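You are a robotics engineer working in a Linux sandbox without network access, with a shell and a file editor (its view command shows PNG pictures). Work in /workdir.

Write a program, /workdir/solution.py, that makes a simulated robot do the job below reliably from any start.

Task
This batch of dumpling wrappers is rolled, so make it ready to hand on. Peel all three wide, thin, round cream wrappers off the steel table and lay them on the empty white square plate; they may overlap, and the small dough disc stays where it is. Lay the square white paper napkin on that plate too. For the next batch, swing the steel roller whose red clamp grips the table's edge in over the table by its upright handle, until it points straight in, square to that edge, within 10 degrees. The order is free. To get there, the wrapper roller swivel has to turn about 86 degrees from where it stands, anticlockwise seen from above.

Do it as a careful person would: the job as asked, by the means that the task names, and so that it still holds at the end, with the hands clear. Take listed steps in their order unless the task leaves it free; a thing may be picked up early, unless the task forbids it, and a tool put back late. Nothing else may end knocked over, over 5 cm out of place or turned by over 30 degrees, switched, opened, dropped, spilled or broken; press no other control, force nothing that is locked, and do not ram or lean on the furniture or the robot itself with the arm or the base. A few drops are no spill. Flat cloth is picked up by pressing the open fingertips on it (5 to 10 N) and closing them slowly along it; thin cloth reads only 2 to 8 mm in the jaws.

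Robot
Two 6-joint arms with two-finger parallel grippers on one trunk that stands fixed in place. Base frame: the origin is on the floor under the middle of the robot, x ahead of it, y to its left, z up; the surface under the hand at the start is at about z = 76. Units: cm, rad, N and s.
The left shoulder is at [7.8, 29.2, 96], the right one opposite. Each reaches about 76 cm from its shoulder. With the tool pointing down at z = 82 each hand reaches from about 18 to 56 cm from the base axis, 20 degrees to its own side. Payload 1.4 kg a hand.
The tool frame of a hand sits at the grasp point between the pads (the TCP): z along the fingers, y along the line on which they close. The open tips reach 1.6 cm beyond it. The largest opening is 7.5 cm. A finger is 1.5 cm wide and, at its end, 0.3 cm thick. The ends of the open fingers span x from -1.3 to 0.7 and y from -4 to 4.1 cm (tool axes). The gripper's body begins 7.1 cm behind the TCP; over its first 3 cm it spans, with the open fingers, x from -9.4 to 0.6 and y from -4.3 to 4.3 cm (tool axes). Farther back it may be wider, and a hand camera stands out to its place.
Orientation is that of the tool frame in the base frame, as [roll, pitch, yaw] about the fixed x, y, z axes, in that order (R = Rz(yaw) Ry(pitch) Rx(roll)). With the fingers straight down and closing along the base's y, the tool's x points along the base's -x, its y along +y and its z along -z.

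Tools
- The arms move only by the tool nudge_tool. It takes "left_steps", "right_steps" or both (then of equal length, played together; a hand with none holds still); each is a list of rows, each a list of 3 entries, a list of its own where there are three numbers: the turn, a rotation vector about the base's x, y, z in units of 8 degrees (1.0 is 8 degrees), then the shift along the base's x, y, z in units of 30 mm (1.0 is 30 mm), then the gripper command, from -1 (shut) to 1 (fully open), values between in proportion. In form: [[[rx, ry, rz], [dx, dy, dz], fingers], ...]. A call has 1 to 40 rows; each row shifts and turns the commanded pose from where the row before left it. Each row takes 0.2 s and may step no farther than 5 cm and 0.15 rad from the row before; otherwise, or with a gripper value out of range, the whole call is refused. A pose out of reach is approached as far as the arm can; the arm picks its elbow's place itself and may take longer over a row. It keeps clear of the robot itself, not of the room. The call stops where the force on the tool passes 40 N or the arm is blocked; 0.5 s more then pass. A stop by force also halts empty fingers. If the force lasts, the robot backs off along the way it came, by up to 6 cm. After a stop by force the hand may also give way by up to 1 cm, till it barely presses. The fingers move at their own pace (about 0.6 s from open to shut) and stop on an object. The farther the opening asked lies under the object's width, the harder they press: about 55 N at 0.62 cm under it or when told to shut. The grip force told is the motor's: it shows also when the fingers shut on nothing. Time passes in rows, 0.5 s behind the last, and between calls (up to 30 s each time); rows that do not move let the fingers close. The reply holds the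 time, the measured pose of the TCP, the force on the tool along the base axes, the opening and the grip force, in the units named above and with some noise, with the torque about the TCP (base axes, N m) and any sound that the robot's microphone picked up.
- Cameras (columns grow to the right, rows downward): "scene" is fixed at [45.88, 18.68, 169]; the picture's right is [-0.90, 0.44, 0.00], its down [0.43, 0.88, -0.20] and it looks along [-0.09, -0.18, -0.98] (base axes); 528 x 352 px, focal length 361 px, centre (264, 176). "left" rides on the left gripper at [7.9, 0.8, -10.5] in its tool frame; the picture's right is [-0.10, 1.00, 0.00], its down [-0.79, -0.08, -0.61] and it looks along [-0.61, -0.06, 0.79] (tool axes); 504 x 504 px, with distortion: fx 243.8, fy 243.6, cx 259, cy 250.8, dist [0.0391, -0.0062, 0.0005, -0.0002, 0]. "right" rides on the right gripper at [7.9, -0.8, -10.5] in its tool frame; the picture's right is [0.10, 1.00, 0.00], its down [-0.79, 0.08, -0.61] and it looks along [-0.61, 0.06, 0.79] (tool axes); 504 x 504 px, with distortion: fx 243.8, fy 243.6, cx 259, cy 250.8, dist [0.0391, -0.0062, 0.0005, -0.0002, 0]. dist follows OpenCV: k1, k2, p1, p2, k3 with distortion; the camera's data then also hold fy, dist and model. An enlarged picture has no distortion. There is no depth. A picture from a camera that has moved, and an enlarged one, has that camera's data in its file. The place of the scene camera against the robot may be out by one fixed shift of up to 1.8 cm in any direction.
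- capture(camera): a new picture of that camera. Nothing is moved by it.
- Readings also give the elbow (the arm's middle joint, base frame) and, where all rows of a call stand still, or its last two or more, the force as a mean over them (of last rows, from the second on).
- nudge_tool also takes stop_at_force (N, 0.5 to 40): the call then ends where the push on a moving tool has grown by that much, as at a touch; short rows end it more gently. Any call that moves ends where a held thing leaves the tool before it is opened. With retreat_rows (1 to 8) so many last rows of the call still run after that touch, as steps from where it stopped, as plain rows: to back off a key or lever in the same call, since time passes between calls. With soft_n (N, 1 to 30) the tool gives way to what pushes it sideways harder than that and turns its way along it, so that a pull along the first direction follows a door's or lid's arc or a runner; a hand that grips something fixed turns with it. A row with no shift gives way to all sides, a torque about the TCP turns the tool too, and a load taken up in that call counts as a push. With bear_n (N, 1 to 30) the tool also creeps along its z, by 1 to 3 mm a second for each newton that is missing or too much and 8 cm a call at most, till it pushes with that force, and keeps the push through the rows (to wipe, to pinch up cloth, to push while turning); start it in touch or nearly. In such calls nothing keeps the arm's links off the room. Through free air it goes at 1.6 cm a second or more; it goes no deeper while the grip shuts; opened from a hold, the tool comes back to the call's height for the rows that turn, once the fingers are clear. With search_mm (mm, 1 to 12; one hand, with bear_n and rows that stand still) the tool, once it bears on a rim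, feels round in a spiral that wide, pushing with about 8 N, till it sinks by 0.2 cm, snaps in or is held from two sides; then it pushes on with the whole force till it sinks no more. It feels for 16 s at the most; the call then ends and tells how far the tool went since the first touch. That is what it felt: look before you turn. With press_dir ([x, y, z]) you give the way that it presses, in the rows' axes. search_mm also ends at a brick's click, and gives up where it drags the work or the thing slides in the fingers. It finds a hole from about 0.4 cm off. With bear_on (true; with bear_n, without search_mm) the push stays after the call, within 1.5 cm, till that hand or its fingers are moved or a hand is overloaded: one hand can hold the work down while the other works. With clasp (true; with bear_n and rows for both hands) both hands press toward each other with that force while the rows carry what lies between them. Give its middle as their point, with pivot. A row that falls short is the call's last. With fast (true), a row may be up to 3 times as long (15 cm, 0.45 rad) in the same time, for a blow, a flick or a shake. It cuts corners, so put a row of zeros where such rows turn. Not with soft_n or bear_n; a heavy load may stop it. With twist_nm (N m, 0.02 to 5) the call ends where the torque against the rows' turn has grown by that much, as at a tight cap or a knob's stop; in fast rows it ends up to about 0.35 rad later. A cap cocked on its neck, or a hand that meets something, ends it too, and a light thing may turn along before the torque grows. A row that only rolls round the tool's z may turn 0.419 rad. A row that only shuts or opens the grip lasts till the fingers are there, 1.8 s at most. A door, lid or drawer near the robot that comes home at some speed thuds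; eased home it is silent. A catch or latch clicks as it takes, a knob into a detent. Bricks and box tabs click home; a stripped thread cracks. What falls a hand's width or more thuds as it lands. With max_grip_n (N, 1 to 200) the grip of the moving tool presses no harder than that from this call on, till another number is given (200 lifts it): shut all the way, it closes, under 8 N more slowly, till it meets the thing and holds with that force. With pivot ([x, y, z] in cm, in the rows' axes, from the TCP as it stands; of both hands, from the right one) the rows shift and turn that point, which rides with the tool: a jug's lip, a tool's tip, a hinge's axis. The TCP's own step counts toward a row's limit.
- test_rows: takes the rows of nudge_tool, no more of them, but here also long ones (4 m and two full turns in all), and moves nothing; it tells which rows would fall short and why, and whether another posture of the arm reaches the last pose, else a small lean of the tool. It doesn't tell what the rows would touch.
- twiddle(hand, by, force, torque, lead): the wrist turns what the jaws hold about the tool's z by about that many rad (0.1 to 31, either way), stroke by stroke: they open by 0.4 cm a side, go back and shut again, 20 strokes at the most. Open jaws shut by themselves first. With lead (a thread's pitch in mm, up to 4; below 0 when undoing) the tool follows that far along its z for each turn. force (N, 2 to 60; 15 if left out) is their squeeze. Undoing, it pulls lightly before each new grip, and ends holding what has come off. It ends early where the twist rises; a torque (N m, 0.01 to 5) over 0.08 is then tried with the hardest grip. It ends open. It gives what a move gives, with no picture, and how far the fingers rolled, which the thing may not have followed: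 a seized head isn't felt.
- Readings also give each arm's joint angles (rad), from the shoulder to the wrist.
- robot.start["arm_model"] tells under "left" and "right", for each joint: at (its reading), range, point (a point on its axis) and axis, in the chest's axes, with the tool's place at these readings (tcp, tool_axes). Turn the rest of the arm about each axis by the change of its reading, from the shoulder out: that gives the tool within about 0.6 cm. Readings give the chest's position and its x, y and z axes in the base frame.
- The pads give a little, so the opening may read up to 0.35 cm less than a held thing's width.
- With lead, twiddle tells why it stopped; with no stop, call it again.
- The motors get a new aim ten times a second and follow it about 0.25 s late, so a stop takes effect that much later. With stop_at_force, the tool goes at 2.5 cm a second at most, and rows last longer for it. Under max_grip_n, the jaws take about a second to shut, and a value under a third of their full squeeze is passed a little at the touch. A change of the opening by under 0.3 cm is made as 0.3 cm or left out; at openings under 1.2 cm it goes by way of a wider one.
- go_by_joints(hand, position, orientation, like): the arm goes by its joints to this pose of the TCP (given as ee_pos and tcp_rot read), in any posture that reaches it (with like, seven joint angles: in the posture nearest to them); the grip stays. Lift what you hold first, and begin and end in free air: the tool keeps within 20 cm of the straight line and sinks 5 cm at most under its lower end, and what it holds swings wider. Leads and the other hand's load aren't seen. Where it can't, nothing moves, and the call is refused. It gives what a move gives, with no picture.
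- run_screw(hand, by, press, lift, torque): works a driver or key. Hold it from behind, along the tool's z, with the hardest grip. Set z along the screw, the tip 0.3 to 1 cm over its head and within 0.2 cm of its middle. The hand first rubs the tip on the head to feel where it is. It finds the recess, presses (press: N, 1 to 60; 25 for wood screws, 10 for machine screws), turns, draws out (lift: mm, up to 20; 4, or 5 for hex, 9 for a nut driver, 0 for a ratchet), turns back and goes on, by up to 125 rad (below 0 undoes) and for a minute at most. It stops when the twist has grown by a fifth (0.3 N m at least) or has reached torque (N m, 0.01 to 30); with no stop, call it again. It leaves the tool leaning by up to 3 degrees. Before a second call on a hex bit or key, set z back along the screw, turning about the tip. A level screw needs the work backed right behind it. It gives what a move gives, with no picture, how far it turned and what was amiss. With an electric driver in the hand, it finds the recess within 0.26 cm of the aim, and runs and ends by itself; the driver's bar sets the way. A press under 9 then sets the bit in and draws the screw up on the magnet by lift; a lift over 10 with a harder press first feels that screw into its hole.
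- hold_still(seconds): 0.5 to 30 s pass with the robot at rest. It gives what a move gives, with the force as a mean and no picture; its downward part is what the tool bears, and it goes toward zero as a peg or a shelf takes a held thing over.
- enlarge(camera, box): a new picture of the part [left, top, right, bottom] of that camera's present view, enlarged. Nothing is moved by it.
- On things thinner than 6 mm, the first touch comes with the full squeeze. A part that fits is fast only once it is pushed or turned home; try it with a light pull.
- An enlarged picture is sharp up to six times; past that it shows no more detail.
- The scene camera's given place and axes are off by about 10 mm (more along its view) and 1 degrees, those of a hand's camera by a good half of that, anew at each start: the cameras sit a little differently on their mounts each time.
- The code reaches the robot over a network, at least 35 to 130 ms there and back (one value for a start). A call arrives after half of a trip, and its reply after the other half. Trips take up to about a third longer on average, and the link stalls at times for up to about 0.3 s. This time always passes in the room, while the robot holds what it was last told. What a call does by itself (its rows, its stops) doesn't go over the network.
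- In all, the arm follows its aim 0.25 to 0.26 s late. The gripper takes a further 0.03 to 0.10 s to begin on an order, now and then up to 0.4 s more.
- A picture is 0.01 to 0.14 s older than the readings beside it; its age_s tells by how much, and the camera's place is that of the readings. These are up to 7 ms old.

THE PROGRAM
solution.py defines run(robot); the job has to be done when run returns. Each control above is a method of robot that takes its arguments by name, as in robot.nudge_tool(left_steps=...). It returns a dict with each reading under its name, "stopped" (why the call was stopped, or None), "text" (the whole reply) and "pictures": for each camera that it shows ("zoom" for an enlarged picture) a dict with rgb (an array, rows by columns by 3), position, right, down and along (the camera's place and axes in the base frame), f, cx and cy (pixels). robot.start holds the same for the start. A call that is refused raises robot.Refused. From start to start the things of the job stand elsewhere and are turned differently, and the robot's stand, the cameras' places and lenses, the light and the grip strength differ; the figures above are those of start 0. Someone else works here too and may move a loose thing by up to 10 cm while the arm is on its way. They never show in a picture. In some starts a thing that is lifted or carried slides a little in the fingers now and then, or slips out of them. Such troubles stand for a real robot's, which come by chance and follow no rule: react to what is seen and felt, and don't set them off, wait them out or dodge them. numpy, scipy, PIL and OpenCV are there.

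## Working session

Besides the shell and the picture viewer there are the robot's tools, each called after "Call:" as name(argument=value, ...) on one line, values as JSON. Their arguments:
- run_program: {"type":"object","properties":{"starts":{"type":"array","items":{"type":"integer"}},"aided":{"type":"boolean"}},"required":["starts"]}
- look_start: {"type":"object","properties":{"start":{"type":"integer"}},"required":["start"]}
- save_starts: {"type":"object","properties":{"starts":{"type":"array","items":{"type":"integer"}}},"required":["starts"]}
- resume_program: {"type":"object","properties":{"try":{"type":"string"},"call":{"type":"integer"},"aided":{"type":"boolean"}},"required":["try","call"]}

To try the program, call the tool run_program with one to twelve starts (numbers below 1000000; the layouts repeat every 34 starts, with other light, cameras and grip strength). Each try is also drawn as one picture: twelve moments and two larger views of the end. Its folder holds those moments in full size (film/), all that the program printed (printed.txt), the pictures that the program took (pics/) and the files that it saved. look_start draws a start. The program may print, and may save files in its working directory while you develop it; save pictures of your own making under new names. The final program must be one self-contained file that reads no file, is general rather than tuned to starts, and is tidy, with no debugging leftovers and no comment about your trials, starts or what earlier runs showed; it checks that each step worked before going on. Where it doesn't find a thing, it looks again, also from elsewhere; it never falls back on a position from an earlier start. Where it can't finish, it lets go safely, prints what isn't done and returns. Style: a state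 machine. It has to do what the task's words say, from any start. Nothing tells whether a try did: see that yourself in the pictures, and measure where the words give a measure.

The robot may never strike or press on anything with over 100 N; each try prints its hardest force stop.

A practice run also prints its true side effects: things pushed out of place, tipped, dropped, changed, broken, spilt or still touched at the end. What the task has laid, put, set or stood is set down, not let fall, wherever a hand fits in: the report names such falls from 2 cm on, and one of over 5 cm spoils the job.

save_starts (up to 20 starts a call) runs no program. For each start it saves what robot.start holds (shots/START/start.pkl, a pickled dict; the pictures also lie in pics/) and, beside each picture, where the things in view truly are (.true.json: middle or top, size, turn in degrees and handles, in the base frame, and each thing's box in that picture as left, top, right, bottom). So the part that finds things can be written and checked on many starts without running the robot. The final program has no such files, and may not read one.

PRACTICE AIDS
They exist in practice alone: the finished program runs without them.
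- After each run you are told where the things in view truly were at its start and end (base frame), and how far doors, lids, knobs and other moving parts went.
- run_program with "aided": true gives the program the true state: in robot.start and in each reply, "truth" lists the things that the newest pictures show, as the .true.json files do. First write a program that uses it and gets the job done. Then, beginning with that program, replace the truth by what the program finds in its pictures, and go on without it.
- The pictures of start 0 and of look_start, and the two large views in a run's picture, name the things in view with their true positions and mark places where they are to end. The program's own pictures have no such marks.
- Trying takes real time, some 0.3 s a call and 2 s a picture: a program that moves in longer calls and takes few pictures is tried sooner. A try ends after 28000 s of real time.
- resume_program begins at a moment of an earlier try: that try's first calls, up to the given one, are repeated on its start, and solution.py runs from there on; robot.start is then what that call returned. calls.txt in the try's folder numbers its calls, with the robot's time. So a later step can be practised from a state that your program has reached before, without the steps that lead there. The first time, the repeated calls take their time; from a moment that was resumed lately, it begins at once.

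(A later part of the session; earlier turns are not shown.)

```bash
cd /workdir/dev; cat head0.py; cat p_job.py
```

```text
"""Lays three dumpling wrappers and a napkin on the plate, and swings the roller in over the table.

The hand cameras first survey the table, and their views calibrate the arms. A state machine (`Job`)
then takes one thing at a time: it looks, acts, and looks again to check. Units: cm, rad, N.
"""
import itertools
from collections import Counter
from dataclasses import dataclass, replace

import cv2
import numpy as np
from scipy import ndimage, signal
from scipy.optimize import least_squares
from scipy.spatial.distance import cdist
from scipy.spatial.transform import Rotation

DEG = np.pi / 180
UP = np.array([0.0, 0.0, 1.0])
TABLE = 76.0
CLEAR = TABLE + 20        # at this height the hand passes over everything

MAX_OPENING = 7.5
TOUCH = TABLE + 1.65      # height of the TCP with the fingertips on a sheet
HELD = 0.03               # shut jaws that read more than this have a sheet between them
FINGERTIPS = np.array([[0.53, -3.95, 1.6], [0.53, 3.95, 1.6]])  # of the open hand, in the tool frame

PLATE_FLOOR = 0.9         # over the table
PIVOT = (2.8, 0.8)        # the roller's swivel from its clamp: in over the table, and to the left
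ROLLER_LENGTH = 27.2      # from the swivel to the handle
CAP_PLACE = (0.5, 0.4)    # the handle's top from its middle: along the roller, and to the left
HANDLE_GRIP = TABLE + 7
HANDLE_TOP = TABLE + 11.5


# ---------------------------------------------------------------- the job

@dataclass(frozen=True)
class Grip:
    """A way to pinch up a sheet."""
    short: float    # where the fingertips come down: so far short of its middle,
    aside: float    # and so far to the side that faces the plate
    opening: float
    press: float
    hang: float     # how far it then hangs down

    @property
    def carry(self):
        """The height at which the sheet just clears the plate's rim."""
        return TOUCH + PLATE.z - TABLE + self.hang + 0.5


# A sheet that is pinched near its edge hangs like a curtain and can be drawn out flat again.
# Later tries take the later grips.
GRIPS = {WRAPPER: [Grip(0, 1.9, 2.9, 8, 4.6), Grip(0, 1.7, 3.3, 9, 4.2), Grip(0, 1.3, 4.2, 8, 3.4),
                   Grip(0, 0.5, 5.5, 8, 2.5)],
         NAPKIN: [Grip(3.5, 0, 3, 7, 8), Grip(3, 0, 3, 9, 7.5), Grip(2.5, 0, 4.5, 9, 7), Grip(1, 0, 6, 8, 5.5)]}
RUMPLED_GRIPS = [Grip(0, 0.1, 3, 7, 5.5), Grip(1, 0, 4, 8, 6), Grip(0, 1, 3, 8, 6), Grip(0, 0.1, 5.5, 8, 4.5)]
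WANTED = {WRAPPER: 3, NAPKIN: 1}

# Poses of a survey: heading to the arm's own side (degrees), span, height over the table, tilt (degrees).
SURVEY = [(-35, 27, 25, 6), (0, 24, 25, 2), (35, 26, 27, 10), (68, 27, 25, 4),
          (55, 42, 24, 20), (22, 43, 27, 26), (-5, 44, 24, 20), (-30, 44, 26, 28)]


@dataclass(eq=False)
class Sheet:
    """A wrapper or the napkin, not yet on the plate."""
    shape: Shape
    centre: np.ndarray
    flat: bool = True
    misses: int = 0
    slipped: bool = False

    @property
    def grip(self):
        grips = GRIPS[self.shape] if self.flat else RUMPLED_GRIPS
        return grips[self.misses % len(grips)]


class Job:
    """The state machine: each state is a method that returns the next one."""

    def __init__(self, robot):
        self.robot = robot
        self.arms = [Arm(robot, "left"), Arm(robot, "right")]
        self.count = Counter()    # of the tries that are limited
        self.first_plan = None    # the table as it was found,
        self.bare = None          # and where it had nothing cream but the wrappers
        self.edge = self.plate = None
        self.loose, self.laid = [], Counter()
        self.sheet = self.grasp = None
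        self.offset = None        # of the pinch from the held sheet's middle: ahead and left
        self.holding = None       # the sheet or "handle"
        self.load = Counter()     # what showed on the plate at the last look, cm²
        self.roller = self.handle = self.arc = None
        self.roller_done = False

    def run(self):
        state = self.survey
        while state:
            try:
                state = state()
            except Blocked as trouble:
                print(f"Stopped in {state.__name__}: {trouble}")
                state = self.recover if self.may("stop", 25) else self.finish if self.may("finish", 3) else None
        self.report()

    def may(self, what, limit):
        """Counts one more try at something, and tells whether it is still within its limit."""
        self.count[what] += 1
        return self.count[what] <= limit

    def use(self, arm):
        for other in self.arms:
            if other is not arm:
                other.park()
        self.arm = arm

    def view(self):
        return View(self.robot.capture(camera=self.arm.side)["pictures"][self.arm.side], self.arm)

    def view_from(self, pose):
        self.arm.fly(pose)
        return self.view()

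    def on_table(self, plan):
        """The mask of places on the table, beside the plate, that an arm might reach."""
        near = np.any([plan.within(arm.shoulder, 76) for arm in self.arms], 0)
        inside = self.edge.depth(plan.points) > 1 if self.edge else True
        return near & inside & (~self.plate.covers(plan.points, 1) if self.plate else True)

    def sheets_in(self, plan, shape, where):
        """The sheets of this shape that a plan shows within a mask, flat ones first."""
        where = where & self.on_table(plan)
        sheets = [Sheet(shape, each.centre) for each in plan.find(shape, where)]
        if self.first_plan and shape is WRAPPER:
            for sheet in sheets:
                where &= ~plan.within(sheet.centre, shape.half + 0.8)
            where &= self.first_plan.read(self.bare * 1.0, plan.points) > 0.5
            sheets += [Sheet(shape, point, flat=False) for point in plan.cream_patches(where)]
        return sheets

    # ------------------------------------------------------------ overview

    def survey(self):
        """Looks over the whole table with both hands, each time from other places."""
        rounds, views = self.count["survey"], []
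        self.count["survey"] += 1
        for arm in self.arms[::-1]:
            self.use(arm)
            arm.rise(CLEAR)
            for heading, span, height, tilt in SURVEY:
                heading += (0, 14, -7, 7)[rounds % 4]
                pose = arm.out(arm.outward * heading * DEG, span + 2 * (rounds % 3), TABLE + height, tilt * DEG)
                views.append(self.view_from(arm.nearest(pose)))
        if rounds == 0:
            calibrate(self.arms, views)
        plan, rims = (Plan(views, (42, 0), np.array([48, 100]), z) for z in (WRAPPER.z, PLATE.z))
        self.edge = self.edge or find_edge(plan)
        if self.edge and self.roller is None:
            self.roller = find_roller(views, self.edge)
        self.plate = None
        self.plate = next(iter(rims.find(PLATE, self.on_table(rims))), None)
        if self.first_plan is None:
            wrappers = plan.find(WRAPPER, self.on_table(plan))[:WANTED[WRAPPER]]
            for arm in self.arms:
                balance(arm, views, wrappers + [self.plate] * bool(self.plate))
            plan = self.first_plan = Plan(views, (42, 0), np.array([48, 100]), WRAPPER.z)
            self.bare = np.any([plan.within(each.centre, 6) for each in wrappers] + [plan.tint < -0.02], 0)
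        self.loose = [sheet for shape, wanted in WANTED.items()
                      for sheet in self.sheets_in(plan, shape, True)[:wanted - self.laid[shape]]]
        return self.choose

    def choose(self):
        """Takes up what comes next: the wrappers from far to near, the napkin, the roller."""
        for shape, wanted in WANTED.items():
            if self.laid[shape] >= wanted or self.count[shape] >= 10 * wanted:
                continue
            options = [(sheet, arm) for sheet in self.loose
                       if sheet.shape is shape and self.plate and (arm := self.arm_for(sheet))]
            if options:
                self.sheet, arm = max(options, key=lambda option: option[1].span_to(option[0].centre))
                self.count[shape] += 1
                self.use(arm)
                return self.look
            if self.may(("search", shape), 3):
                return self.survey
        if not self.roller_done:
            if self.roller is not None and self.may("handle", 8):
                return self.find_handle
            if self.roller is None and self.may("search for the roller", 2):
                return self.survey
        return self.finish

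    # ------------------------------------------------------------ sheets

    def plan_grasp(self, arm, sheet):
        """The pose in which this arm would pinch the sheet, with its offset from the middle; or None."""
        grip, heading = sheet.grip, arm.heading_to(sheet.centre)
        side = np.copysign(1, wrapped(arm.heading_to(self.plate.centre) - heading))
        for shorter in (0, 1, 2):
            offset = np.array([-min(grip.short + shorter, sheet.shape.half - 1), side * grip.aside / (1 + shorter / 3)])
            if pose := arm.leaning(arm.over(sheet.centre, TOUCH).moved(ahead_and_left(offset, heading))):
                return pose.back(np.sin(pose.tilt)), offset
        return None

    def arm_for(self, sheet):
        """The arm that has to lean least to take this sheet to the plate; None if neither can."""
        strains = {}
        for arm in self.arms:
            planned, down = self.plan_grasp(arm, sheet), self.over_plate(arm, self.plate.centre)
            if planned and down:
                strains[arm] = max(planned[0].tilt, down.tilt) + 3 * DEG * (arm is not self.arm)
        return min(strains, key=strains.get, default=None)

    def over_plate(self, arm, point):
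        """The pose with the fingertips on the plate's floor at or near `point`; None if out of reach.

        A hand that leaned farther would bring its camera down on the rim.
        """
        pose = arm.toward(arm.over(point, TOUCH + PLATE_FLOOR), 43 * DEG)
        return pose if apart(pose.point, self.plate.centre) < apart(point, self.plate.centre) + 2 else None

    def refind_sheet(self):
        """Looks for the sheet round its last known place, and tells whether it is there."""
        arm, sheet = self.arm, self.sheet
        views = []
        for steps in [(2, 0)] if sheet.shape is WRAPPER else [(2, -8), (2, 8), (0, 0)]:
            views.append(self.view_from(arm.facing(sheet.centre, 16, steps)))
        return self.spot(views)

    def spot(self, views):
        sheet = self.sheet
        plan = Plan(views, sheet.centre, 22, sheet.shape.z)
        where = plan.within(sheet.centre, 15)
        for other in self.loose:
            if other is not sheet and other.shape is sheet.shape:
                where &= ~plan.within(other.centre, sheet.shape.half + 0.8)
        found = self.sheets_in(plan, sheet.shape, where)
        if found:
            nearest = min(found, key=lambda each: apart(each.centre, sheet.centre))
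            sheet.centre, sheet.flat = nearest.centre, nearest.flat
        return bool(found)

    def refind_plate(self, view):
        plan = Plan([view], self.plate.centre, 27, PLATE.z)
        found = plan.find(PLATE, plan.within(self.plate.centre, 15))
        self.plate = max(found, key=lambda each: each.edge * each.seen, default=self.plate)
        return bool(found)

    def look(self):
        """Finds the sheet anew from over it and then from close by, since it may have been moved."""
        arm, sheet, known = self.arm, self.sheet, self.sheet.centre
        if not self.refind_sheet():
            self.loose.remove(sheet)
            return self.choose
        if apart(known, sheet.centre) < 3:
            self.spot([self.view_from(arm.facing(sheet.centre, 7, most=45 * DEG))])
        planned = self.plan_grasp(arm, sheet)
        if planned is None or apart(known, sheet.centre) >= 3:
            return self.choose
        self.grasp, self.offset = planned
        return self.pinch

    def pinch(self):
        """Presses the open fingertips on the sheet, closes them slowly along it and peels it up."""
        arm, sheet, grasp, grip = self.arm, self.sheet, self.grasp, self.sheet.grip
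        arm.follow([arm.drawn_in(grasp.moved(3 * UP))], grip.opening, step=1.5, dwell=1)
        arm.follow([grasp], step=0.6)
        arm.follow([grasp], step=0.5, press=grip.press, dwell=1)
        if sheet.flat and sheet.misses >= 2:
            grasp = arm.find_level(grasp, grip.press)
        arm.ease_fingers(1.5, 0.35)
        arm.shut(200)
        self.holding = sheet if arm.width > HELD else None
        sheet.misses += 1 - bool(self.holding)
        arm.follow([grasp], step=0.8)
        if self.holding:
            arm.rise(grip.carry, step=1.0)
            return self.carry
        arm.follow([arm.drawn_in(grasp.moved(UP))], step=0.5)
        arm.ease_fingers(grip.opening)
        arm.rise(TOUCH + 5)
        return self.choose

    def carry(self):
        """Brings the sheet, low over the table, to the plate and makes sure of where the plate stands."""
        arm, before = self.arm, self.plate.centre
        down = arm.toward(arm.over(before, TOUCH), 43 * DEG)
        for extra in (0, 8):
            arm.travel(arm.drawn_in(down.back(3).at(self.sheet.grip.carry + extra)), step=2)
            if arm.width <= HELD:
                return self.recover
            if self.refind_plate(self.view()):
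                moved = apart(before, self.plate.centre) > 3
                return self.carry if moved and self.may("follow the plate", 10) else self.lay
        self.plate = None
        return self.put_back

    def lay(self):
        """Lays the sheet on the plate: the wrappers in a row like shingles, the napkin across them."""
        arm, centre = self.arm, self.plate.centre
        slot = (0, 2 * (1 - self.laid[WRAPPER])) if self.sheet.shape is WRAPPER else (-1.5, 0)
        point = centre + ahead_and_left(slot, self.arms[0].heading_to(centre))
        offset = self.offset * max(0, 1 - 1 / np.linalg.norm(self.offset))
        pose = self.over_plate(arm, point + ahead_and_left(offset, arm.heading_to(point)))
        if pose is None:
            return self.put_back
        self.set_down(pose)
        return self.check

    def put_back(self):
        """Returns the sheet to where it lay, for the plate is not to be seen or reached."""
        self.set_down(self.grasp)
        return self.choose

    def set_down(self, pose):
        """Draws the hanging sheet out along the surface under `pose`, lets go of its edge and lifts off."""
        arm, grip = self.arm, self.sheet.grip
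        along = ahead_and_left(self.offset / np.linalg.norm(self.offset), pose.heading)
        start = pose.moved((grip.hang + 0.3) * UP - min(grip.hang + 3.5, 8) * along)
        arm.travel(arm.drawn_in(start.at(max(grip.carry, start.point[2]))), step=2)
        arm.follow([arm.drawn_in(start), arm.drawn_in(pose.moved(1.4 * UP))], step=0.6, dwell=1)
        self.holding, self.sheet.centre, self.sheet.slipped = None, pose.point, False
        arm.ease_fingers(max(grip.opening, 3))
        arm.rise(pose.point[2] + 6, step=1.0)

    def look_at_plate(self):
        """How much of each kind of sheet shows on the plate."""
        view = self.view_from(self.arm.facing(self.plate.centre, 18, (2, 0)))
        self.refind_plate(view)
        return Plan([view], self.plate.centre, 12, TABLE + PLATE_FLOOR).load_of(self.plate)

    def check(self):
        """Looks whether the sheet that has left the hand lies on the plate, or else beside it."""
        sheet, centre, before = self.sheet, self.plate.centre, self.load
        self.load = self.look_at_plate()
        more = {shape: self.load[shape] - before[shape] for shape in WANTED}
        shows = more[WRAPPER] > 6 if sheet.shape is WRAPPER else more[NAPKIN] - more[WRAPPER] > 22
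        as_planned = not sheet.slipped and apart(centre, self.plate.centre) < 2
        if not (shows and as_planned) and self.refind_sheet():
            return self.choose
        self.loose.remove(sheet)
        self.laid[sheet.shape] += bool(shows or as_planned and self.load[sheet.shape] > 25)
        return self.choose

    # ------------------------------------------------------------ roller

    def plan_arc(self, arm, handle):
        """The poses in which this arm would lead the handle round till the roller points in; or None."""
        pivot = self.edge.pivot
        now, radius = bearing(handle - pivot), apart(handle, pivot)
        turn = wrapped(self.edge.inward - now)
        turn += np.sign(turn) * 4 * DEG  # the soft arm stops short by about as much
        headings = now + np.linspace(0, turn, int(abs(turn) / (3 * DEG)) + 2)
        for aside, tilt in itertools.product((0, 15, -15, 30, -30), (40, 45, 50, 55)):
            arc = [Pose(at_height(pivot + radius * unit(heading), HANDLE_GRIP), heading + aside * DEG, tilt * DEG)
                   for heading in headings]
            if all(arm.reaches(pose.moved(1.5 * unit(arm.heading_to(pose.point)))) and arm.reaches(pose)
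                   for pose in arc[-1:] + arc[::4]):
                return arc
        return None

    def find_handle(self):
        """Looks at the handle from over the roller, and decides whether the roller has to be swung."""
        handle = self.edge.handle(self.roller)
        middle = handle + self.edge.handle(self.edge.inward)
        arms = sorted(self.arms, key=lambda arm: arm.span_to(middle / 2))
        arm = next((arm for arm in arms if self.plan_arc(arm, handle)), None)
        if arm is None:
            return self.finish
        self.use(arm)
        arm.rise(CLEAR)
        views = []
        for steps in ((-8, 0), (-12, 5), (-4, -5)):
            pose = Pose(at_height(handle + ahead_and_left(steps, self.roller), TABLE + 23), self.roller, 15 * DEG)
            views.append(self.view_from(arm.nearest(pose)))
            if (found := find_handle(views[-1], self.edge, self.roller)) is not None:
                self.roller = bearing(found - self.edge.pivot)
                self.roller_done = abs(wrapped(self.roller - self.edge.inward)) < 5 * DEG
                self.arc = None if self.roller_done else self.plan_arc(arm, found)
                return self.grip_handle if self.arc else self.choose
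        self.roller = None
        return self.choose

    def grip_handle(self):
        arm, pose = self.arm, self.arc[0]
        arm.travel(arm.drawn_in(pose.back(7).moved(10 * UP)), MAX_OPENING)
        arm.follow([pose.back(6).moved(3 * UP)], step=1.5)
        self.holding = "handle"
        arm.follow([pose.back(3).moved(1.5 * UP), pose], step=1.0, dwell=1)
        arm.shut(25)
        return self.swing if 1.5 < arm.width < 4.5 else self.leave_handle

    def swing(self):
        self.arm.follow(self.arc[1:], step=0.8, dwell=2)
        return self.leave_handle

    def leave_handle(self):
        arm = self.arm
        pose = replace(arm.pose, roll=0.0)
        self.roller = bearing(pose.point - self.edge.pivot)
        arm.ease_fingers(MAX_OPENING, 1)
        arm.follow([arm.drawn_in(pose.back(3 * share).moved(2 * share * UP)) for share in (1, 2)], step=1.0)
        self.holding = None
        arm.rise(CLEAR)
        return self.choose

    # ------------------------------------------------------------ trouble and end

    def recover(self):
        """Goes on from a move that was cut short."""
        arm = self.arm
        if self.holding == "handle":
            return self.leave_handle
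        if self.holding and arm.width > HELD:
            arm.rise(self.sheet.grip.carry)
            return self.carry if self.may("carry on", 6) else self.put_back
        if self.holding:
            self.holding, self.sheet.centre, self.sheet.slipped = None, arm.pose.point, True
            arm.ease_fingers(3, 1)
            arm.rise(TABLE + 10)
            return self.check
        arm.rise(CLEAR)
        return self.choose

    def finish(self):
        """Lets go of whatever is held, and takes both hands away."""
        if self.holding == "handle":
            self.leave_handle()
        elif self.holding:
            self.set_down(self.grasp)
        for arm in self.arms:
            arm.park()

    def report(self):
        missing = [f"{wanted - self.laid[shape]} {shape.name}(s) not seen on the plate"
                   for shape, wanted in WANTED.items() if self.laid[shape] < wanted]
        if not self.roller_done:
            missing.append("the roller not seen to point straight in")
        print("Not done: " + "; ".join(missing) + "." if missing else "Done.")


def run(robot):
    Job(robot).run()
```

```bash
cd /workdir/dev; cat p_map.py
```

```text
# ---------------------------------------------------------------- finding things

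@dataclass(frozen=True)
class Shape:
    """A level superellipse: 2 is the squareness of a circle."""
    name: str
    half: float
    squareness: float
    z: float
    slack: float  # how far a real outline may stray from it
    tint: float   # its yellowness against that of a wrapper

    def outline(self, turn, count):
        angles = np.arange(count) * 2 * np.pi / count
        sides = np.abs([np.cos(angles), np.sin(angles)]) ** self.squareness
        radii = self.half / sides.sum(0) ** (1 / self.squareness)
        return np.c_[np.cos(angles + turn), np.sin(angles + turn)] * radii[:, None]


WRAPPER = Shape("wrapper", 4.08, 2, TABLE + 0.1, 0.5, 0.0)
NAPKIN = Shape("napkin", 4.85, 14, TABLE + 0.1, 0.6, -0.085)
PLATE = Shape("plate", 9.4, 3.2, TABLE + 2, 0.7, -0.13)
CAP = Shape("top of the handle", 1.25, 2, HANDLE_TOP, 0.2, -0.1)


@dataclass
class Sighting:
    shape: Shape
    centre: np.ndarray
    turn: float
    seen: float     # the share of the outline that is in view
    edge: float     # how clear the outline is on the whole,
    weakest: float  # and in its worst stretch
    rough: float    # how much pattern lies inside
    tint: float     # its yellowness,
    yellow: float   # and by how much that is above its surroundings'

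    @property
    def score(self):
        return self.edge / 2 + self.weakest - 3 * self.rough

    @property
    def convincing(self):
        if self.shape is WRAPPER:
            return self.edge > 0.75 and self.yellow > 0.015 and self.seen > 0.7
        if self.shape is NAPKIN:
            return self.score > 0.03 and abs(self.tint - NAPKIN.tint) < 0.045 and self.seen > 0.7
        return self.edge > 0.58 and self.yellow < 0.04

    def covers(self, points, margin=0.0):
        """Whether points lie within the outline, grown by `margin`."""
        local = (np.asarray(points)[..., :2] - self.centre[:2]) @ turn_matrix(self.turn * UP)[:2, :2]
        return (np.abs(local / (self.shape.half + margin)) ** self.shape.squareness).sum(-1) < 1


def normals(outline):
    """The outward unit normals of a closed anticlockwise line, as complex numbers."""
    tangent = np.roll(outline, -1, 0) - np.roll(outline, 1, 0)
    normal = tangent[:, 1] - 1j * tangent[:, 0]
    return normal / np.abs(normal)


class Plan(Grid):
    """Views laid over each other on a level plane.

    `edges` is complex: its size (up to 1) tells how clear an edge is, and its phase is twice the
    direction across it, since the shiny steel is lighter than a thing in one view and darker in the next.
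    """

    def __init__(self, views, centre, half, z, scale=4):
        super().__init__(centre, half, z, scale)
        self.weight = np.full(self.points.shape[:2], 1e-9)
        self.edges, self.contrast = np.zeros_like(self.weight, complex), np.zeros_like(self.weight)
        self.tones = np.zeros_like(self.points)
        for view in views:
            self.add(view)
        self.edges /= self.weight
        self.contrast /= self.weight
        self.tones /= self.weight[..., None]
        self.seen = self.weight > 0.1
        self.tint = smooth(self.tones[..., 1], 1.0)

    def add(self, view):
        colours, detail = view.sample(self.points)
        exposed = (detail > 1.6) & (colours.min(-1) < 250)
        if exposed.sum() < 50:
            return
        shades = tones(colours) - [0, view.arm.cast, 0]
        along_x, along_y = np.gradient(smooth(shades, 1.2), 1 / self.scale, axis=(0, 1))
        slopes = along_x + 1j * along_y
        grain = np.maximum(np.percentile(np.abs(slopes[exposed]), 30, axis=0), [0.01, 0.004, 0.004])
        slopes *= [1, 1, 0.7] / grain
        power = (np.abs(slopes) ** 2).sum(-1)
        trust = np.minimum(detail, 8) ** 2 * (detail > 1.6) * np.where(exposed, 1, 0.1)
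        self.edges += trust * (slopes ** 2).sum(-1) / (power + 14)
        self.contrast += trust * np.sqrt(power)
        self.tones += trust[..., None] * shades
        self.weight += trust

    def within(self, centre, radius):
        return np.linalg.norm(self.points[..., :2] - centre[:2], axis=-1) < radius

    def match(self, outline):
        """For each cell, how well `outline` about it runs along edges."""
        reach = int(np.abs(outline).max() * self.scale) + 4
        kernel = np.zeros((2 * reach + 1,) * 2, complex)
        cells = np.round(outline * self.scale).astype(int) + reach
        np.add.at(kernel, tuple(cells.T), np.conj(normals(outline) ** 2) / len(outline))
        kernel = ndimage.gaussian_filter(kernel, 0.2 * self.scale)
        return signal.fftconvolve(self.edges, kernel[::-1, ::-1], "same").real

    def trace(self, outline, slack):
        """The smooth closed line within `slack` of `outline` that best follows edges, and their clearness."""
        normal, count = normals(outline), len(outline)
        offsets = np.arange(-slack, slack + 0.01, 0.1)
        points = outline[:, None] + np.c_[normal.real, normal.imag][:, None] * offsets[:, None]
        clear = (self.read(self.edges, points) * np.conj(normal ** 2)[:, None]).real
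        gain = clear * (1 + 0.1 * np.log1p(self.read(self.contrast, points))) - 0.1 * offsets ** 2
        bending = 6 * (offsets[:, None] - offsets) ** 2
        total, choices = np.zeros(len(offsets)), []
        for step in range(2 * count):
            choices.append((total - bending).argmax(1))
            total = (total - bending).max(1) + gain[step % count]
        path, choice = np.zeros(count, int), total.argmax()
        for step in range(2 * count - 1, count // 2 - 1, -1):
            path[step % count] = choice
            choice = choices[step][choice]
        return points[np.arange(count), path], clear[np.arange(count), path]

    def examine(self, shape, centre, turn):
        """What is to be seen of a shape at about this place; None if it is mostly out of view."""
        model = shape.outline(turn, 72)
        line, clear = self.trace(centre[:2] + model, shape.slack)
        seen = self.read(self.seen * 1.0, line) > 0.99
        inside = centre[:2] + model * np.linspace(0.1, 0.8, 8)[:, None, None]
        inside = inside[self.read(self.seen * 1.0, inside) > 0.99]
        if seen.mean() < 0.4 or len(inside) == 0:
            return None
        normal = np.c_[normals(model).real, normals(model).imag]
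        weights = np.sqrt(np.clip(clear, 0.02, None) * seen)
        rows = np.c_[normal, (normal * model).sum(1)] * weights[:, None]
        offsets = ((line - centre[:2] - model) * normal).sum(1) * weights
        shift = np.linalg.lstsq(np.vstack([rows, np.diag([0.2, 0.2, 3])]), np.r_[offsets, 0, 0, 0], rcond=None)[0][:2]
        edge = clear[seen].mean()
        stretches = ndimage.uniform_filter1d(np.where(seen, clear, edge), 14, mode="wrap")
        inner, outer = (self.read(self.tint, line + side * normal) for side in (-0.7, 0.7))
        return Sighting(shape, at_height(centre[:2] + shift, self.z), turn, seen.mean(), edge, stretches.min(),
                        np.abs(self.read(self.edges, inside)).mean(), np.median(self.read(self.tint, inside)),
                        np.median((inner - outer)[seen]))

    def find(self, shape, where):
        """The convincing sightings of a shape with their middles in the mask `where`, the best first."""
        turns = [0.0] if shape.squareness == 2 else np.arange(0, 90, 6) * DEG
        matches = np.array([self.match(shape.outline(turn, 240)) for turn in turns])
        best = matches.max(0)
        peaks = (best == ndimage.maximum_filter(best, int(shape.half * self.scale))) & (best > 0.05) & where
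        cells = np.argwhere(peaks)[np.argsort(-best[peaks])[:50]]
        sightings = [self.examine(shape, self.points[i, j], turns[matches[:, i, j].argmax()]) for i, j in cells]
        kept = []
        for each in sorted((each for each in sightings if each and each.convincing), key=lambda each: -each.score):
            if all(apart(each.centre, other.centre) > shape.half for other in kept):
                kept.append(each)
        return kept

    def area(self, mask):
        return mask.sum() / self.scale ** 2

    def depth_in(self, mask):
        """For each cell, how far it lies inside a mask."""
        return ndimage.distance_transform_edt(mask) / self.scale

    def broad(self, mask, half_width):
        """A mask without its thin parts."""
        core = self.depth_in(mask) > half_width
        return mask & (self.depth_in(~core) <= half_width) if core.any() else core

    def cream_patches(self, where):
        """The innermost points of the patches of wrapper dough, in whatever shape, within a mask."""
        seen = self.depth_in(self.seen) > 0.7
        cream = seen & (self.tint > -0.025) & (self.tint < 0.06)
        labels, count = ndimage.label(self.broad(cream & where, 0.8))
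        points = []
        for patch in (labels == label for label in range(1, count + 1)):
            around = seen & ~cream & (self.depth_in(~patch) < 2)
            if 8 < self.area(patch) < 130 and around.any() and \
                    np.median(self.tint[patch]) - np.median(self.tint[around]) > 0.03:
                points.append(self.points.reshape(-1, 3)[smooth(self.depth_in(patch), 3).argmax()])
        return points

    def load_of(self, plate):
        """How many cm² of wrapper and of napkin show on the plate."""
        dish = (self.depth_in(self.seen) > 0.7) & plate.covers(self.points, -0.7)
        over = self.tint - np.percentile(self.tint[dish], 12) if dish.any() else self.tint
        return {WRAPPER: self.area(dish & (over > 0.095)),
                NAPKIN: self.area(self.broad(dish & (over > 0.033) & (over < 0.085), 1.2))}


def balance(arm, views, sightings):
    """Finds the colour cast of an arm's camera from things of known tint."""
    own = [view for view in views if view.arm is arm]
    patches = [(Plan(own, each.centre, 2.5, each.centre[2]), each.shape) for each in sightings]
    offsets = [np.median(patch.tint) - shape.tint for patch, shape in patches if patch.seen.all()]
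    arm.cast += np.median(offsets) if offsets else 0.0
```

```bash
cd /workdir/dev; cat p_motion.py
```

```text
# ---------------------------------------------------------------- geometry

def unit(angle):
    """The level unit vector of a heading."""
    return np.array([np.cos(angle), np.sin(angle), 0.0])


def ahead_and_left(steps, heading):
    return steps[0] * unit(heading) + steps[1] * unit(heading + np.pi / 2)


def bearing(vector):
    return float(np.arctan2(vector[1], vector[0]))


def wrapped(angle):
    return (angle + np.pi) % (2 * np.pi) - np.pi


def at_height(point, z):
    return np.array([point[0], point[1], z], float)


def apart(a, b):
    """The level distance of two points."""
    return float(np.hypot(a[0] - b[0], a[1] - b[1]))


def turn_matrix(vector):
    return Rotation.from_rotvec(vector).as_matrix()


def turn_between(before, after):
    return Rotation.from_matrix(after @ before.T).as_rotvec()


@dataclass
class Pose:
    """A tool that leans out by `tilt` along `heading`, its fingertips `roll` off level."""
    point: np.ndarray
    heading: float
    tilt: float
    roll: float = 0.0

    @property
    def axes(self):
        c, s = np.cos(self.heading), np.sin(self.heading)
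        ct, st = np.cos(self.tilt), np.sin(self.tilt)
        level = np.array([[-ct * c, -s, st * c], [-ct * s, c, st * s], [-st, 0, -ct]])
        return turn_matrix(self.roll * unit(self.heading)) @ level

    def moved(self, shift):
        return replace(self, point=self.point + shift)

    def at(self, z):
        return replace(self, point=at_height(self.point, z))

    def back(self, distance):
        return self.moved(-distance * unit(self.heading))


# ---------------------------------------------------------------- arms

class Chain:
    """The kinematics of one arm."""
    JOINTS = [0, 1, 3, 4, 5, 6]
    COMPLIANCE = 1 / np.array([80.0, 80.0, 80.0, 20.0, 10.0, 10.0])  # rad per N m
    LEAST_BEND = 0.5  # a straighter elbow has its rows cut short

    def __init__(self, start, side):
        model = start["arm_model"][side]
        chest, origin = np.array(start["chest axes"]).T, np.array(start["chest position"])
        self.rest = np.array(model["at"])[self.JOINTS]
        self.limits = np.array(model["range"])[self.JOINTS] + [0.07, -0.07]
        self.limits[2, 0] = self.LEAST_BEND
        self.points = np.array(model["point"])[self.JOINTS] @ chest.T + origin
        axes = np.array(model["axis"])[self.JOINTS] @ chest.T
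        self.axes = axes / np.linalg.norm(axes, axis=1)[:, None]
        self.tcp = chest @ np.array(model["tcp"]) + origin
        self.tool = Rotation.from_matrix(chest @ np.array(model["tool_axes"]).T).as_matrix()

    def forward(self, angles):
        """The tool's place, its axes and the Jacobian (cm, rad)."""
        turn, shift, axes, points = np.eye(3), np.zeros(3), [], []
        steps = turn_matrix(self.axes * (angles - self.rest)[:, None])
        for axis, point, step in zip(self.axes, self.points, steps):
            axes.append(turn @ axis)
            points.append(turn @ point + shift)
            shift, turn = shift + turn @ (point - step @ point), turn @ step
        tcp, axes = turn @ self.tcp + shift, np.array(axes)
        return tcp, turn @ self.tool, np.vstack([np.cross(axes, tcp - points).T, axes.T])

    def solve(self, point, axes, offsets):
        """The readings of joints that are `offsets` out at this tool pose; None if out of reach."""
        weight = np.array([1, 1, 1, 20, 20, 20])
        angles = self.rest.copy()
        for _ in range(40):
            tcp, tool, jacobian = self.forward(angles + offsets)
            error = weight * np.r_[point - tcp, turn_between(tool, axes)]
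            if np.linalg.norm(error) < 0.03:
                return angles
            jacobian = weight[:, None] * jacobian
            step = jacobian.T @ np.linalg.solve(jacobian @ jacobian.T + np.eye(6), error)
            before = angles
            angles = np.clip(angles + step * min(1, 0.4 / np.abs(step).max()), *self.limits.T)
            if np.abs(angles - before).max() < 1e-4:
                break
        return None

    def give(self, angles, force):
        """How far the soft joints yield to a push from below at the TCP."""
        return self.COMPLIANCE * self.forward(angles)[2][2] / 100 * force


class Errors:
    """How an arm and its camera truly stand against their readings."""
    SPREAD = np.r_[np.array([1.0, 1.2, 1.5, 3.5, 2.5, 2.5]) * DEG, [2.0] * 3, [0.5 * DEG] * 3, 0.35, 0.35, 0.7]

    def __init__(self, values=np.zeros(15)):
        self.values = values
        self.joints, self.shift, self.camera_turn, self.camera_shift = np.split(values, [6, 9, 12])


class Blocked(Exception):
    """A move could not be made to its end."""


class Arm:
    """One arm, moved by true tool poses."""
    EASY_BEND = 0.85      # the tool rather leans out than straighten the elbow beyond this,
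    EASY_TILT = 36 * DEG  # but only so far

    def __init__(self, robot, side):
        self.robot, self.side = robot, side
        self.outward = 1 if side == "left" else -1
        self.chain = Chain(robot.start, side)
        self.shoulder = self.chain.points[0]
        self.errors = Errors()
        self.level_roll = 0.0
        self.cast = 0.06  # how yellow a wrapper looks to its camera
        self.reading = robot.start
        self.opening = self.width
        self.aim = self.angles

    def read(self, name):
        return np.array(self.reading[f"{self.side}_{name}"], float)

    @property
    def width(self):
        return float(self.read("grip_width"))

    @property
    def angles(self):
        return self.read("joint angles")[Chain.JOINTS]

    def true_tool(self, angles, errors):
        point, axes, _ = self.chain.forward(angles + errors.joints)
        return point + errors.shift, axes

    @property
    def pose(self):
        point, axes = self.true_tool(self.angles, self.errors)
        heading = wrapped(bearing(axes[:, 1]) - np.pi / 2)
        tilt = np.arctan2(axes[:, 2] @ unit(heading), -axes[2, 2])
        return Pose(point, heading, float(tilt), float(np.arcsin(axes[2, 1])))

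    def heading_to(self, point):
        return bearing(np.asarray(point)[:2] - self.shoulder[:2])

    def span_to(self, point):
        return apart(point, self.shoulder)

    def out(self, heading, span, z, tilt):
        """The pose that stands `span` from the shoulder along `heading`."""
        return Pose(at_height(self.shoulder + span * unit(heading), z), heading, tilt)

    def over(self, point, z):
        """The upright pose over a point."""
        return Pose(at_height(point, z), self.heading_to(point), 2 * DEG, self.level_roll)

    def solve(self, pose):
        return self.chain.solve(pose.point - self.errors.shift, pose.axes, self.errors.joints)

    def cramped(self, pose):
        """Whether the hand would come too near its own shoulder."""
        return self.span_to(pose.back(0.4 * max(pose.tilt / DEG, 0)).point) < 19

    def stretches_to(self, pose):
        angles = self.solve(pose)
        return angles is not None and (angles[2] > self.EASY_BEND or pose.tilt >= self.EASY_TILT)

    def reaches(self, pose):
        return not self.cramped(pose) and self.stretches_to(pose)

    def leaning(self, pose, most=50 * DEG):
        """`pose`, leaning out as little farther as its reach needs; None past the tilt `most`."""
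        low, high = pose.tilt, most
        if self.stretches_to(pose):
            return None if self.cramped(pose) else pose
        if not self.stretches_to(replace(pose, tilt=high)):
            return None
        while high - low > 1 * DEG:
            middle = (low + high) / 2
            low, high = (low, middle) if self.stretches_to(replace(pose, tilt=middle)) else (middle, high)
        return replace(pose, tilt=high)

    def drawn_in(self, pose):
        """`pose`, or the nearest one toward or away from the shoulder that is in reach."""
        inward = -unit(self.heading_to(pose.point)) * (-1 if self.cramped(pose) else 1)
        for distance in np.arange(0, 40, 0.5):
            if self.reaches(pose.moved(distance * inward)):
                return pose.moved(distance * inward)
        raise Blocked("out of reach")

    def nearest(self, pose):
        """A pose in reach that is much like `pose`."""
        return self.leaning(pose, pose.tilt + 10 * DEG) or self.drawn_in(replace(pose, tilt=max(pose.tilt, 8 * DEG)))

    def toward(self, pose, most):
        """`pose` leaning out by `most` at most, or else as near to its point as the arm gets."""
        return self.leaning(pose, most) or self.drawn_in(pose if self.cramped(pose) else replace(pose, tilt=most))

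    def facing(self, point, distance, steps=(0, 0), most=28 * DEG):
        """A pose that points at a place on the table from `distance`, then shifted by `steps` ahead and left."""
        pose = self.over(point, TOUCH)
        pose = replace(pose, tilt=self.toward(pose, most).tilt)
        return self.nearest(pose.moved(ahead_and_left(steps, pose.heading) - distance * pose.axes[:, 2]))

    def command(self, pose, press):
        """The joint angles to aim at for the tool to stand at `pose`, bearing down with `press` N."""
        angles = self.solve(pose)
        if angles is None:
            raise Blocked("out of reach")
        return np.clip(angles - self.chain.give(angles, press), *(self.chain.limits + [-0.04, 0.04]).T)

    def send(self, rows, **options):
        for first in range(0, len(rows), 40):
            try:
                self.reading = self.robot.nudge_tool(**{f"{self.side}_steps": rows[first:first + 40]}, **options)
                trouble = self.reading["stopped"] or ("out of reach" in self.reading["text"] and "out of reach")
            except self.robot.Refused as refusal:
                trouble = str(refusal)
            if trouble:
                self.aim = self.angles
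                raise Blocked(trouble)

    def row(self, opening, turn=np.zeros(3), shift=np.zeros(3)):
        return [(turn / (8 * DEG)).tolist(), (shift / 3).tolist(), float(np.clip(2 * opening / MAX_OPENING - 1, -1, 1))]

    def follow(self, poses, opening=None, step=2.5, dwell=0, press=0.0):
        """Runs through `poses` in rows of about `step` cm, then stands for `dwell` rows.

        An elbow that is nearly straight is moved slowly, or the hand would stray from its readings.
        """
        commands = [self.command(pose, press) for pose in poses]
        self.opening = self.opening if opening is None else opening
        point, axes, _ = self.chain.forward(self.aim)
        rows = []
        for angles in commands:
            end, end_axes, _ = self.chain.forward(angles)
            count = max(np.linalg.norm(end - point) / step, np.linalg.norm(turn_between(axes, end_axes)) / 0.1,
                        20 * abs(angles[2] - self.aim[2]) / (angles[2] * self.aim[2]), 1)
            for between in np.linspace(self.aim, angles, int(np.ceil(count)) + 1)[1:]:
                end, end_axes, _ = self.chain.forward(between)
                rows.append(self.row(self.opening, turn_between(axes, end_axes), end - point))
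                point, axes = end, end_axes
            self.aim = angles
        self.send(rows + [self.row(self.opening)] * dwell)

    def on_aim(self):
        """In free air: whether the tool is where it was sent. If not, it starts afresh from there."""
        (point, axes, _), (aimed, aimed_axes, _) = self.chain.forward(self.angles), self.chain.forward(self.aim)
        if np.linalg.norm(point - aimed) < 1.8 and np.linalg.norm(turn_between(axes, aimed_axes)) < 4 * DEG:
            return True
        self.aim = self.angles
        return False

    def swing_path(self, goal):
        """Poses that lead round the shoulder to `goal`, leaning out where they must."""
        start = self.pose
        ends = [np.array([self.heading_to(p.point), self.span_to(p.point), p.point[2], p.tilt,
                          wrapped(p.heading - self.heading_to(p.point))]) for p in (start, goal)]
        count = int(np.ceil(max(np.linalg.norm(goal.point - start.point) / 5,
                                np.linalg.norm(turn_between(start.axes, goal.axes)) / 0.18, 1)))
        path = []
        for share in np.arange(1, count) / count:
            heading, span, z, tilt, aside = ends[0] + share * (ends[1] - ends[0])
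            path.append(self.nearest(replace(self.out(heading, span, z, tilt), heading=heading + aside)))
        return path + [goal]

    def travel(self, goal, opening=None, step=3.0):
        """Swings to `goal` through free air."""
        for _ in range(2):
            self.follow(self.swing_path(goal), opening, step, dwell=2)
            if self.on_aim():
                return
        raise Blocked("the hand did not arrive")

    def fly(self, goal):
        """Goes to `goal` with the hand open; where the way is long, over all that stands on the table."""
        if apart(self.pose.point, goal.point) > 24:
            self.rise(CLEAR)
            if goal.point[2] < CLEAR:
                self.travel(self.nearest(goal.at(CLEAR)), MAX_OPENING)
        self.travel(goal, MAX_OPENING)

    def rise(self, z, step=2.0):
        """Goes straight up to `z`, and in toward the shoulder where that is out of reach."""
        pose = replace(self.pose, roll=self.level_roll)
        if pose.point[2] < z - 0.5:
            heights = np.linspace(pose.point[2], z, int((z - pose.point[2]) / 2) + 2)[1:]
            self.follow([self.drawn_in(pose.at(height)) for height in heights], step=step)
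            self.on_aim()

    def park(self):
        """Leaves the table to the other arm."""
        rest = self.nearest(self.out(self.outward * 40 * DEG, 25, 100, 8 * DEG))
        if np.linalg.norm(self.pose.point - rest.point) > 3:
            self.rise(CLEAR)
            self.travel(rest, MAX_OPENING)

    def ease_fingers(self, opening, step=0.5):
        """Opens or closes the fingers slowly, with the arm at rest."""
        count = max(1, int(abs(opening - self.opening) / step))
        openings = np.linspace(self.opening, opening, count + 1)[1:]
        self.opening = opening
        self.send([self.row(each) for each in openings])

    def shut(self, force):
        """Shuts the fingers with this force at most."""
        self.opening = 0.0
        self.send([self.row(0.0)] * 3, max_grip_n=force)

    def find_level(self, pose, press):
        """Rocks the pressed fingertips from one to the other; the torque changes sides where they are level."""
        felt = []
        self.follow([replace(pose, roll=pose.roll + 4 * DEG)], press=press)
        for roll in pose.roll + np.arange(3, -6, -1.2) * DEG:
            self.follow([replace(pose, roll=roll)], press=press, dwell=1)
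            felt.append((self.pose.roll, self.read("moment") @ unit(pose.heading)))
            rolls, torques = np.array(felt).T
            if roll < pose.roll - 2.5 * DEG and np.ptp(torques) > 0.15:
                break
        weights = np.clip(np.diff(torques), 0, None) ** 2
        if np.ptp(torques) > 0.15 and weights.sum() > 0:
            self.level_roll = float(np.average((rolls[1:] + rolls[:-1]) / 2, weights=weights))
        self.follow([replace(pose, roll=self.level_roll + sway * DEG) for sway in (1.5, 1.5, -0.7, 0)], press=press)
        return replace(pose, roll=self.level_roll)
```

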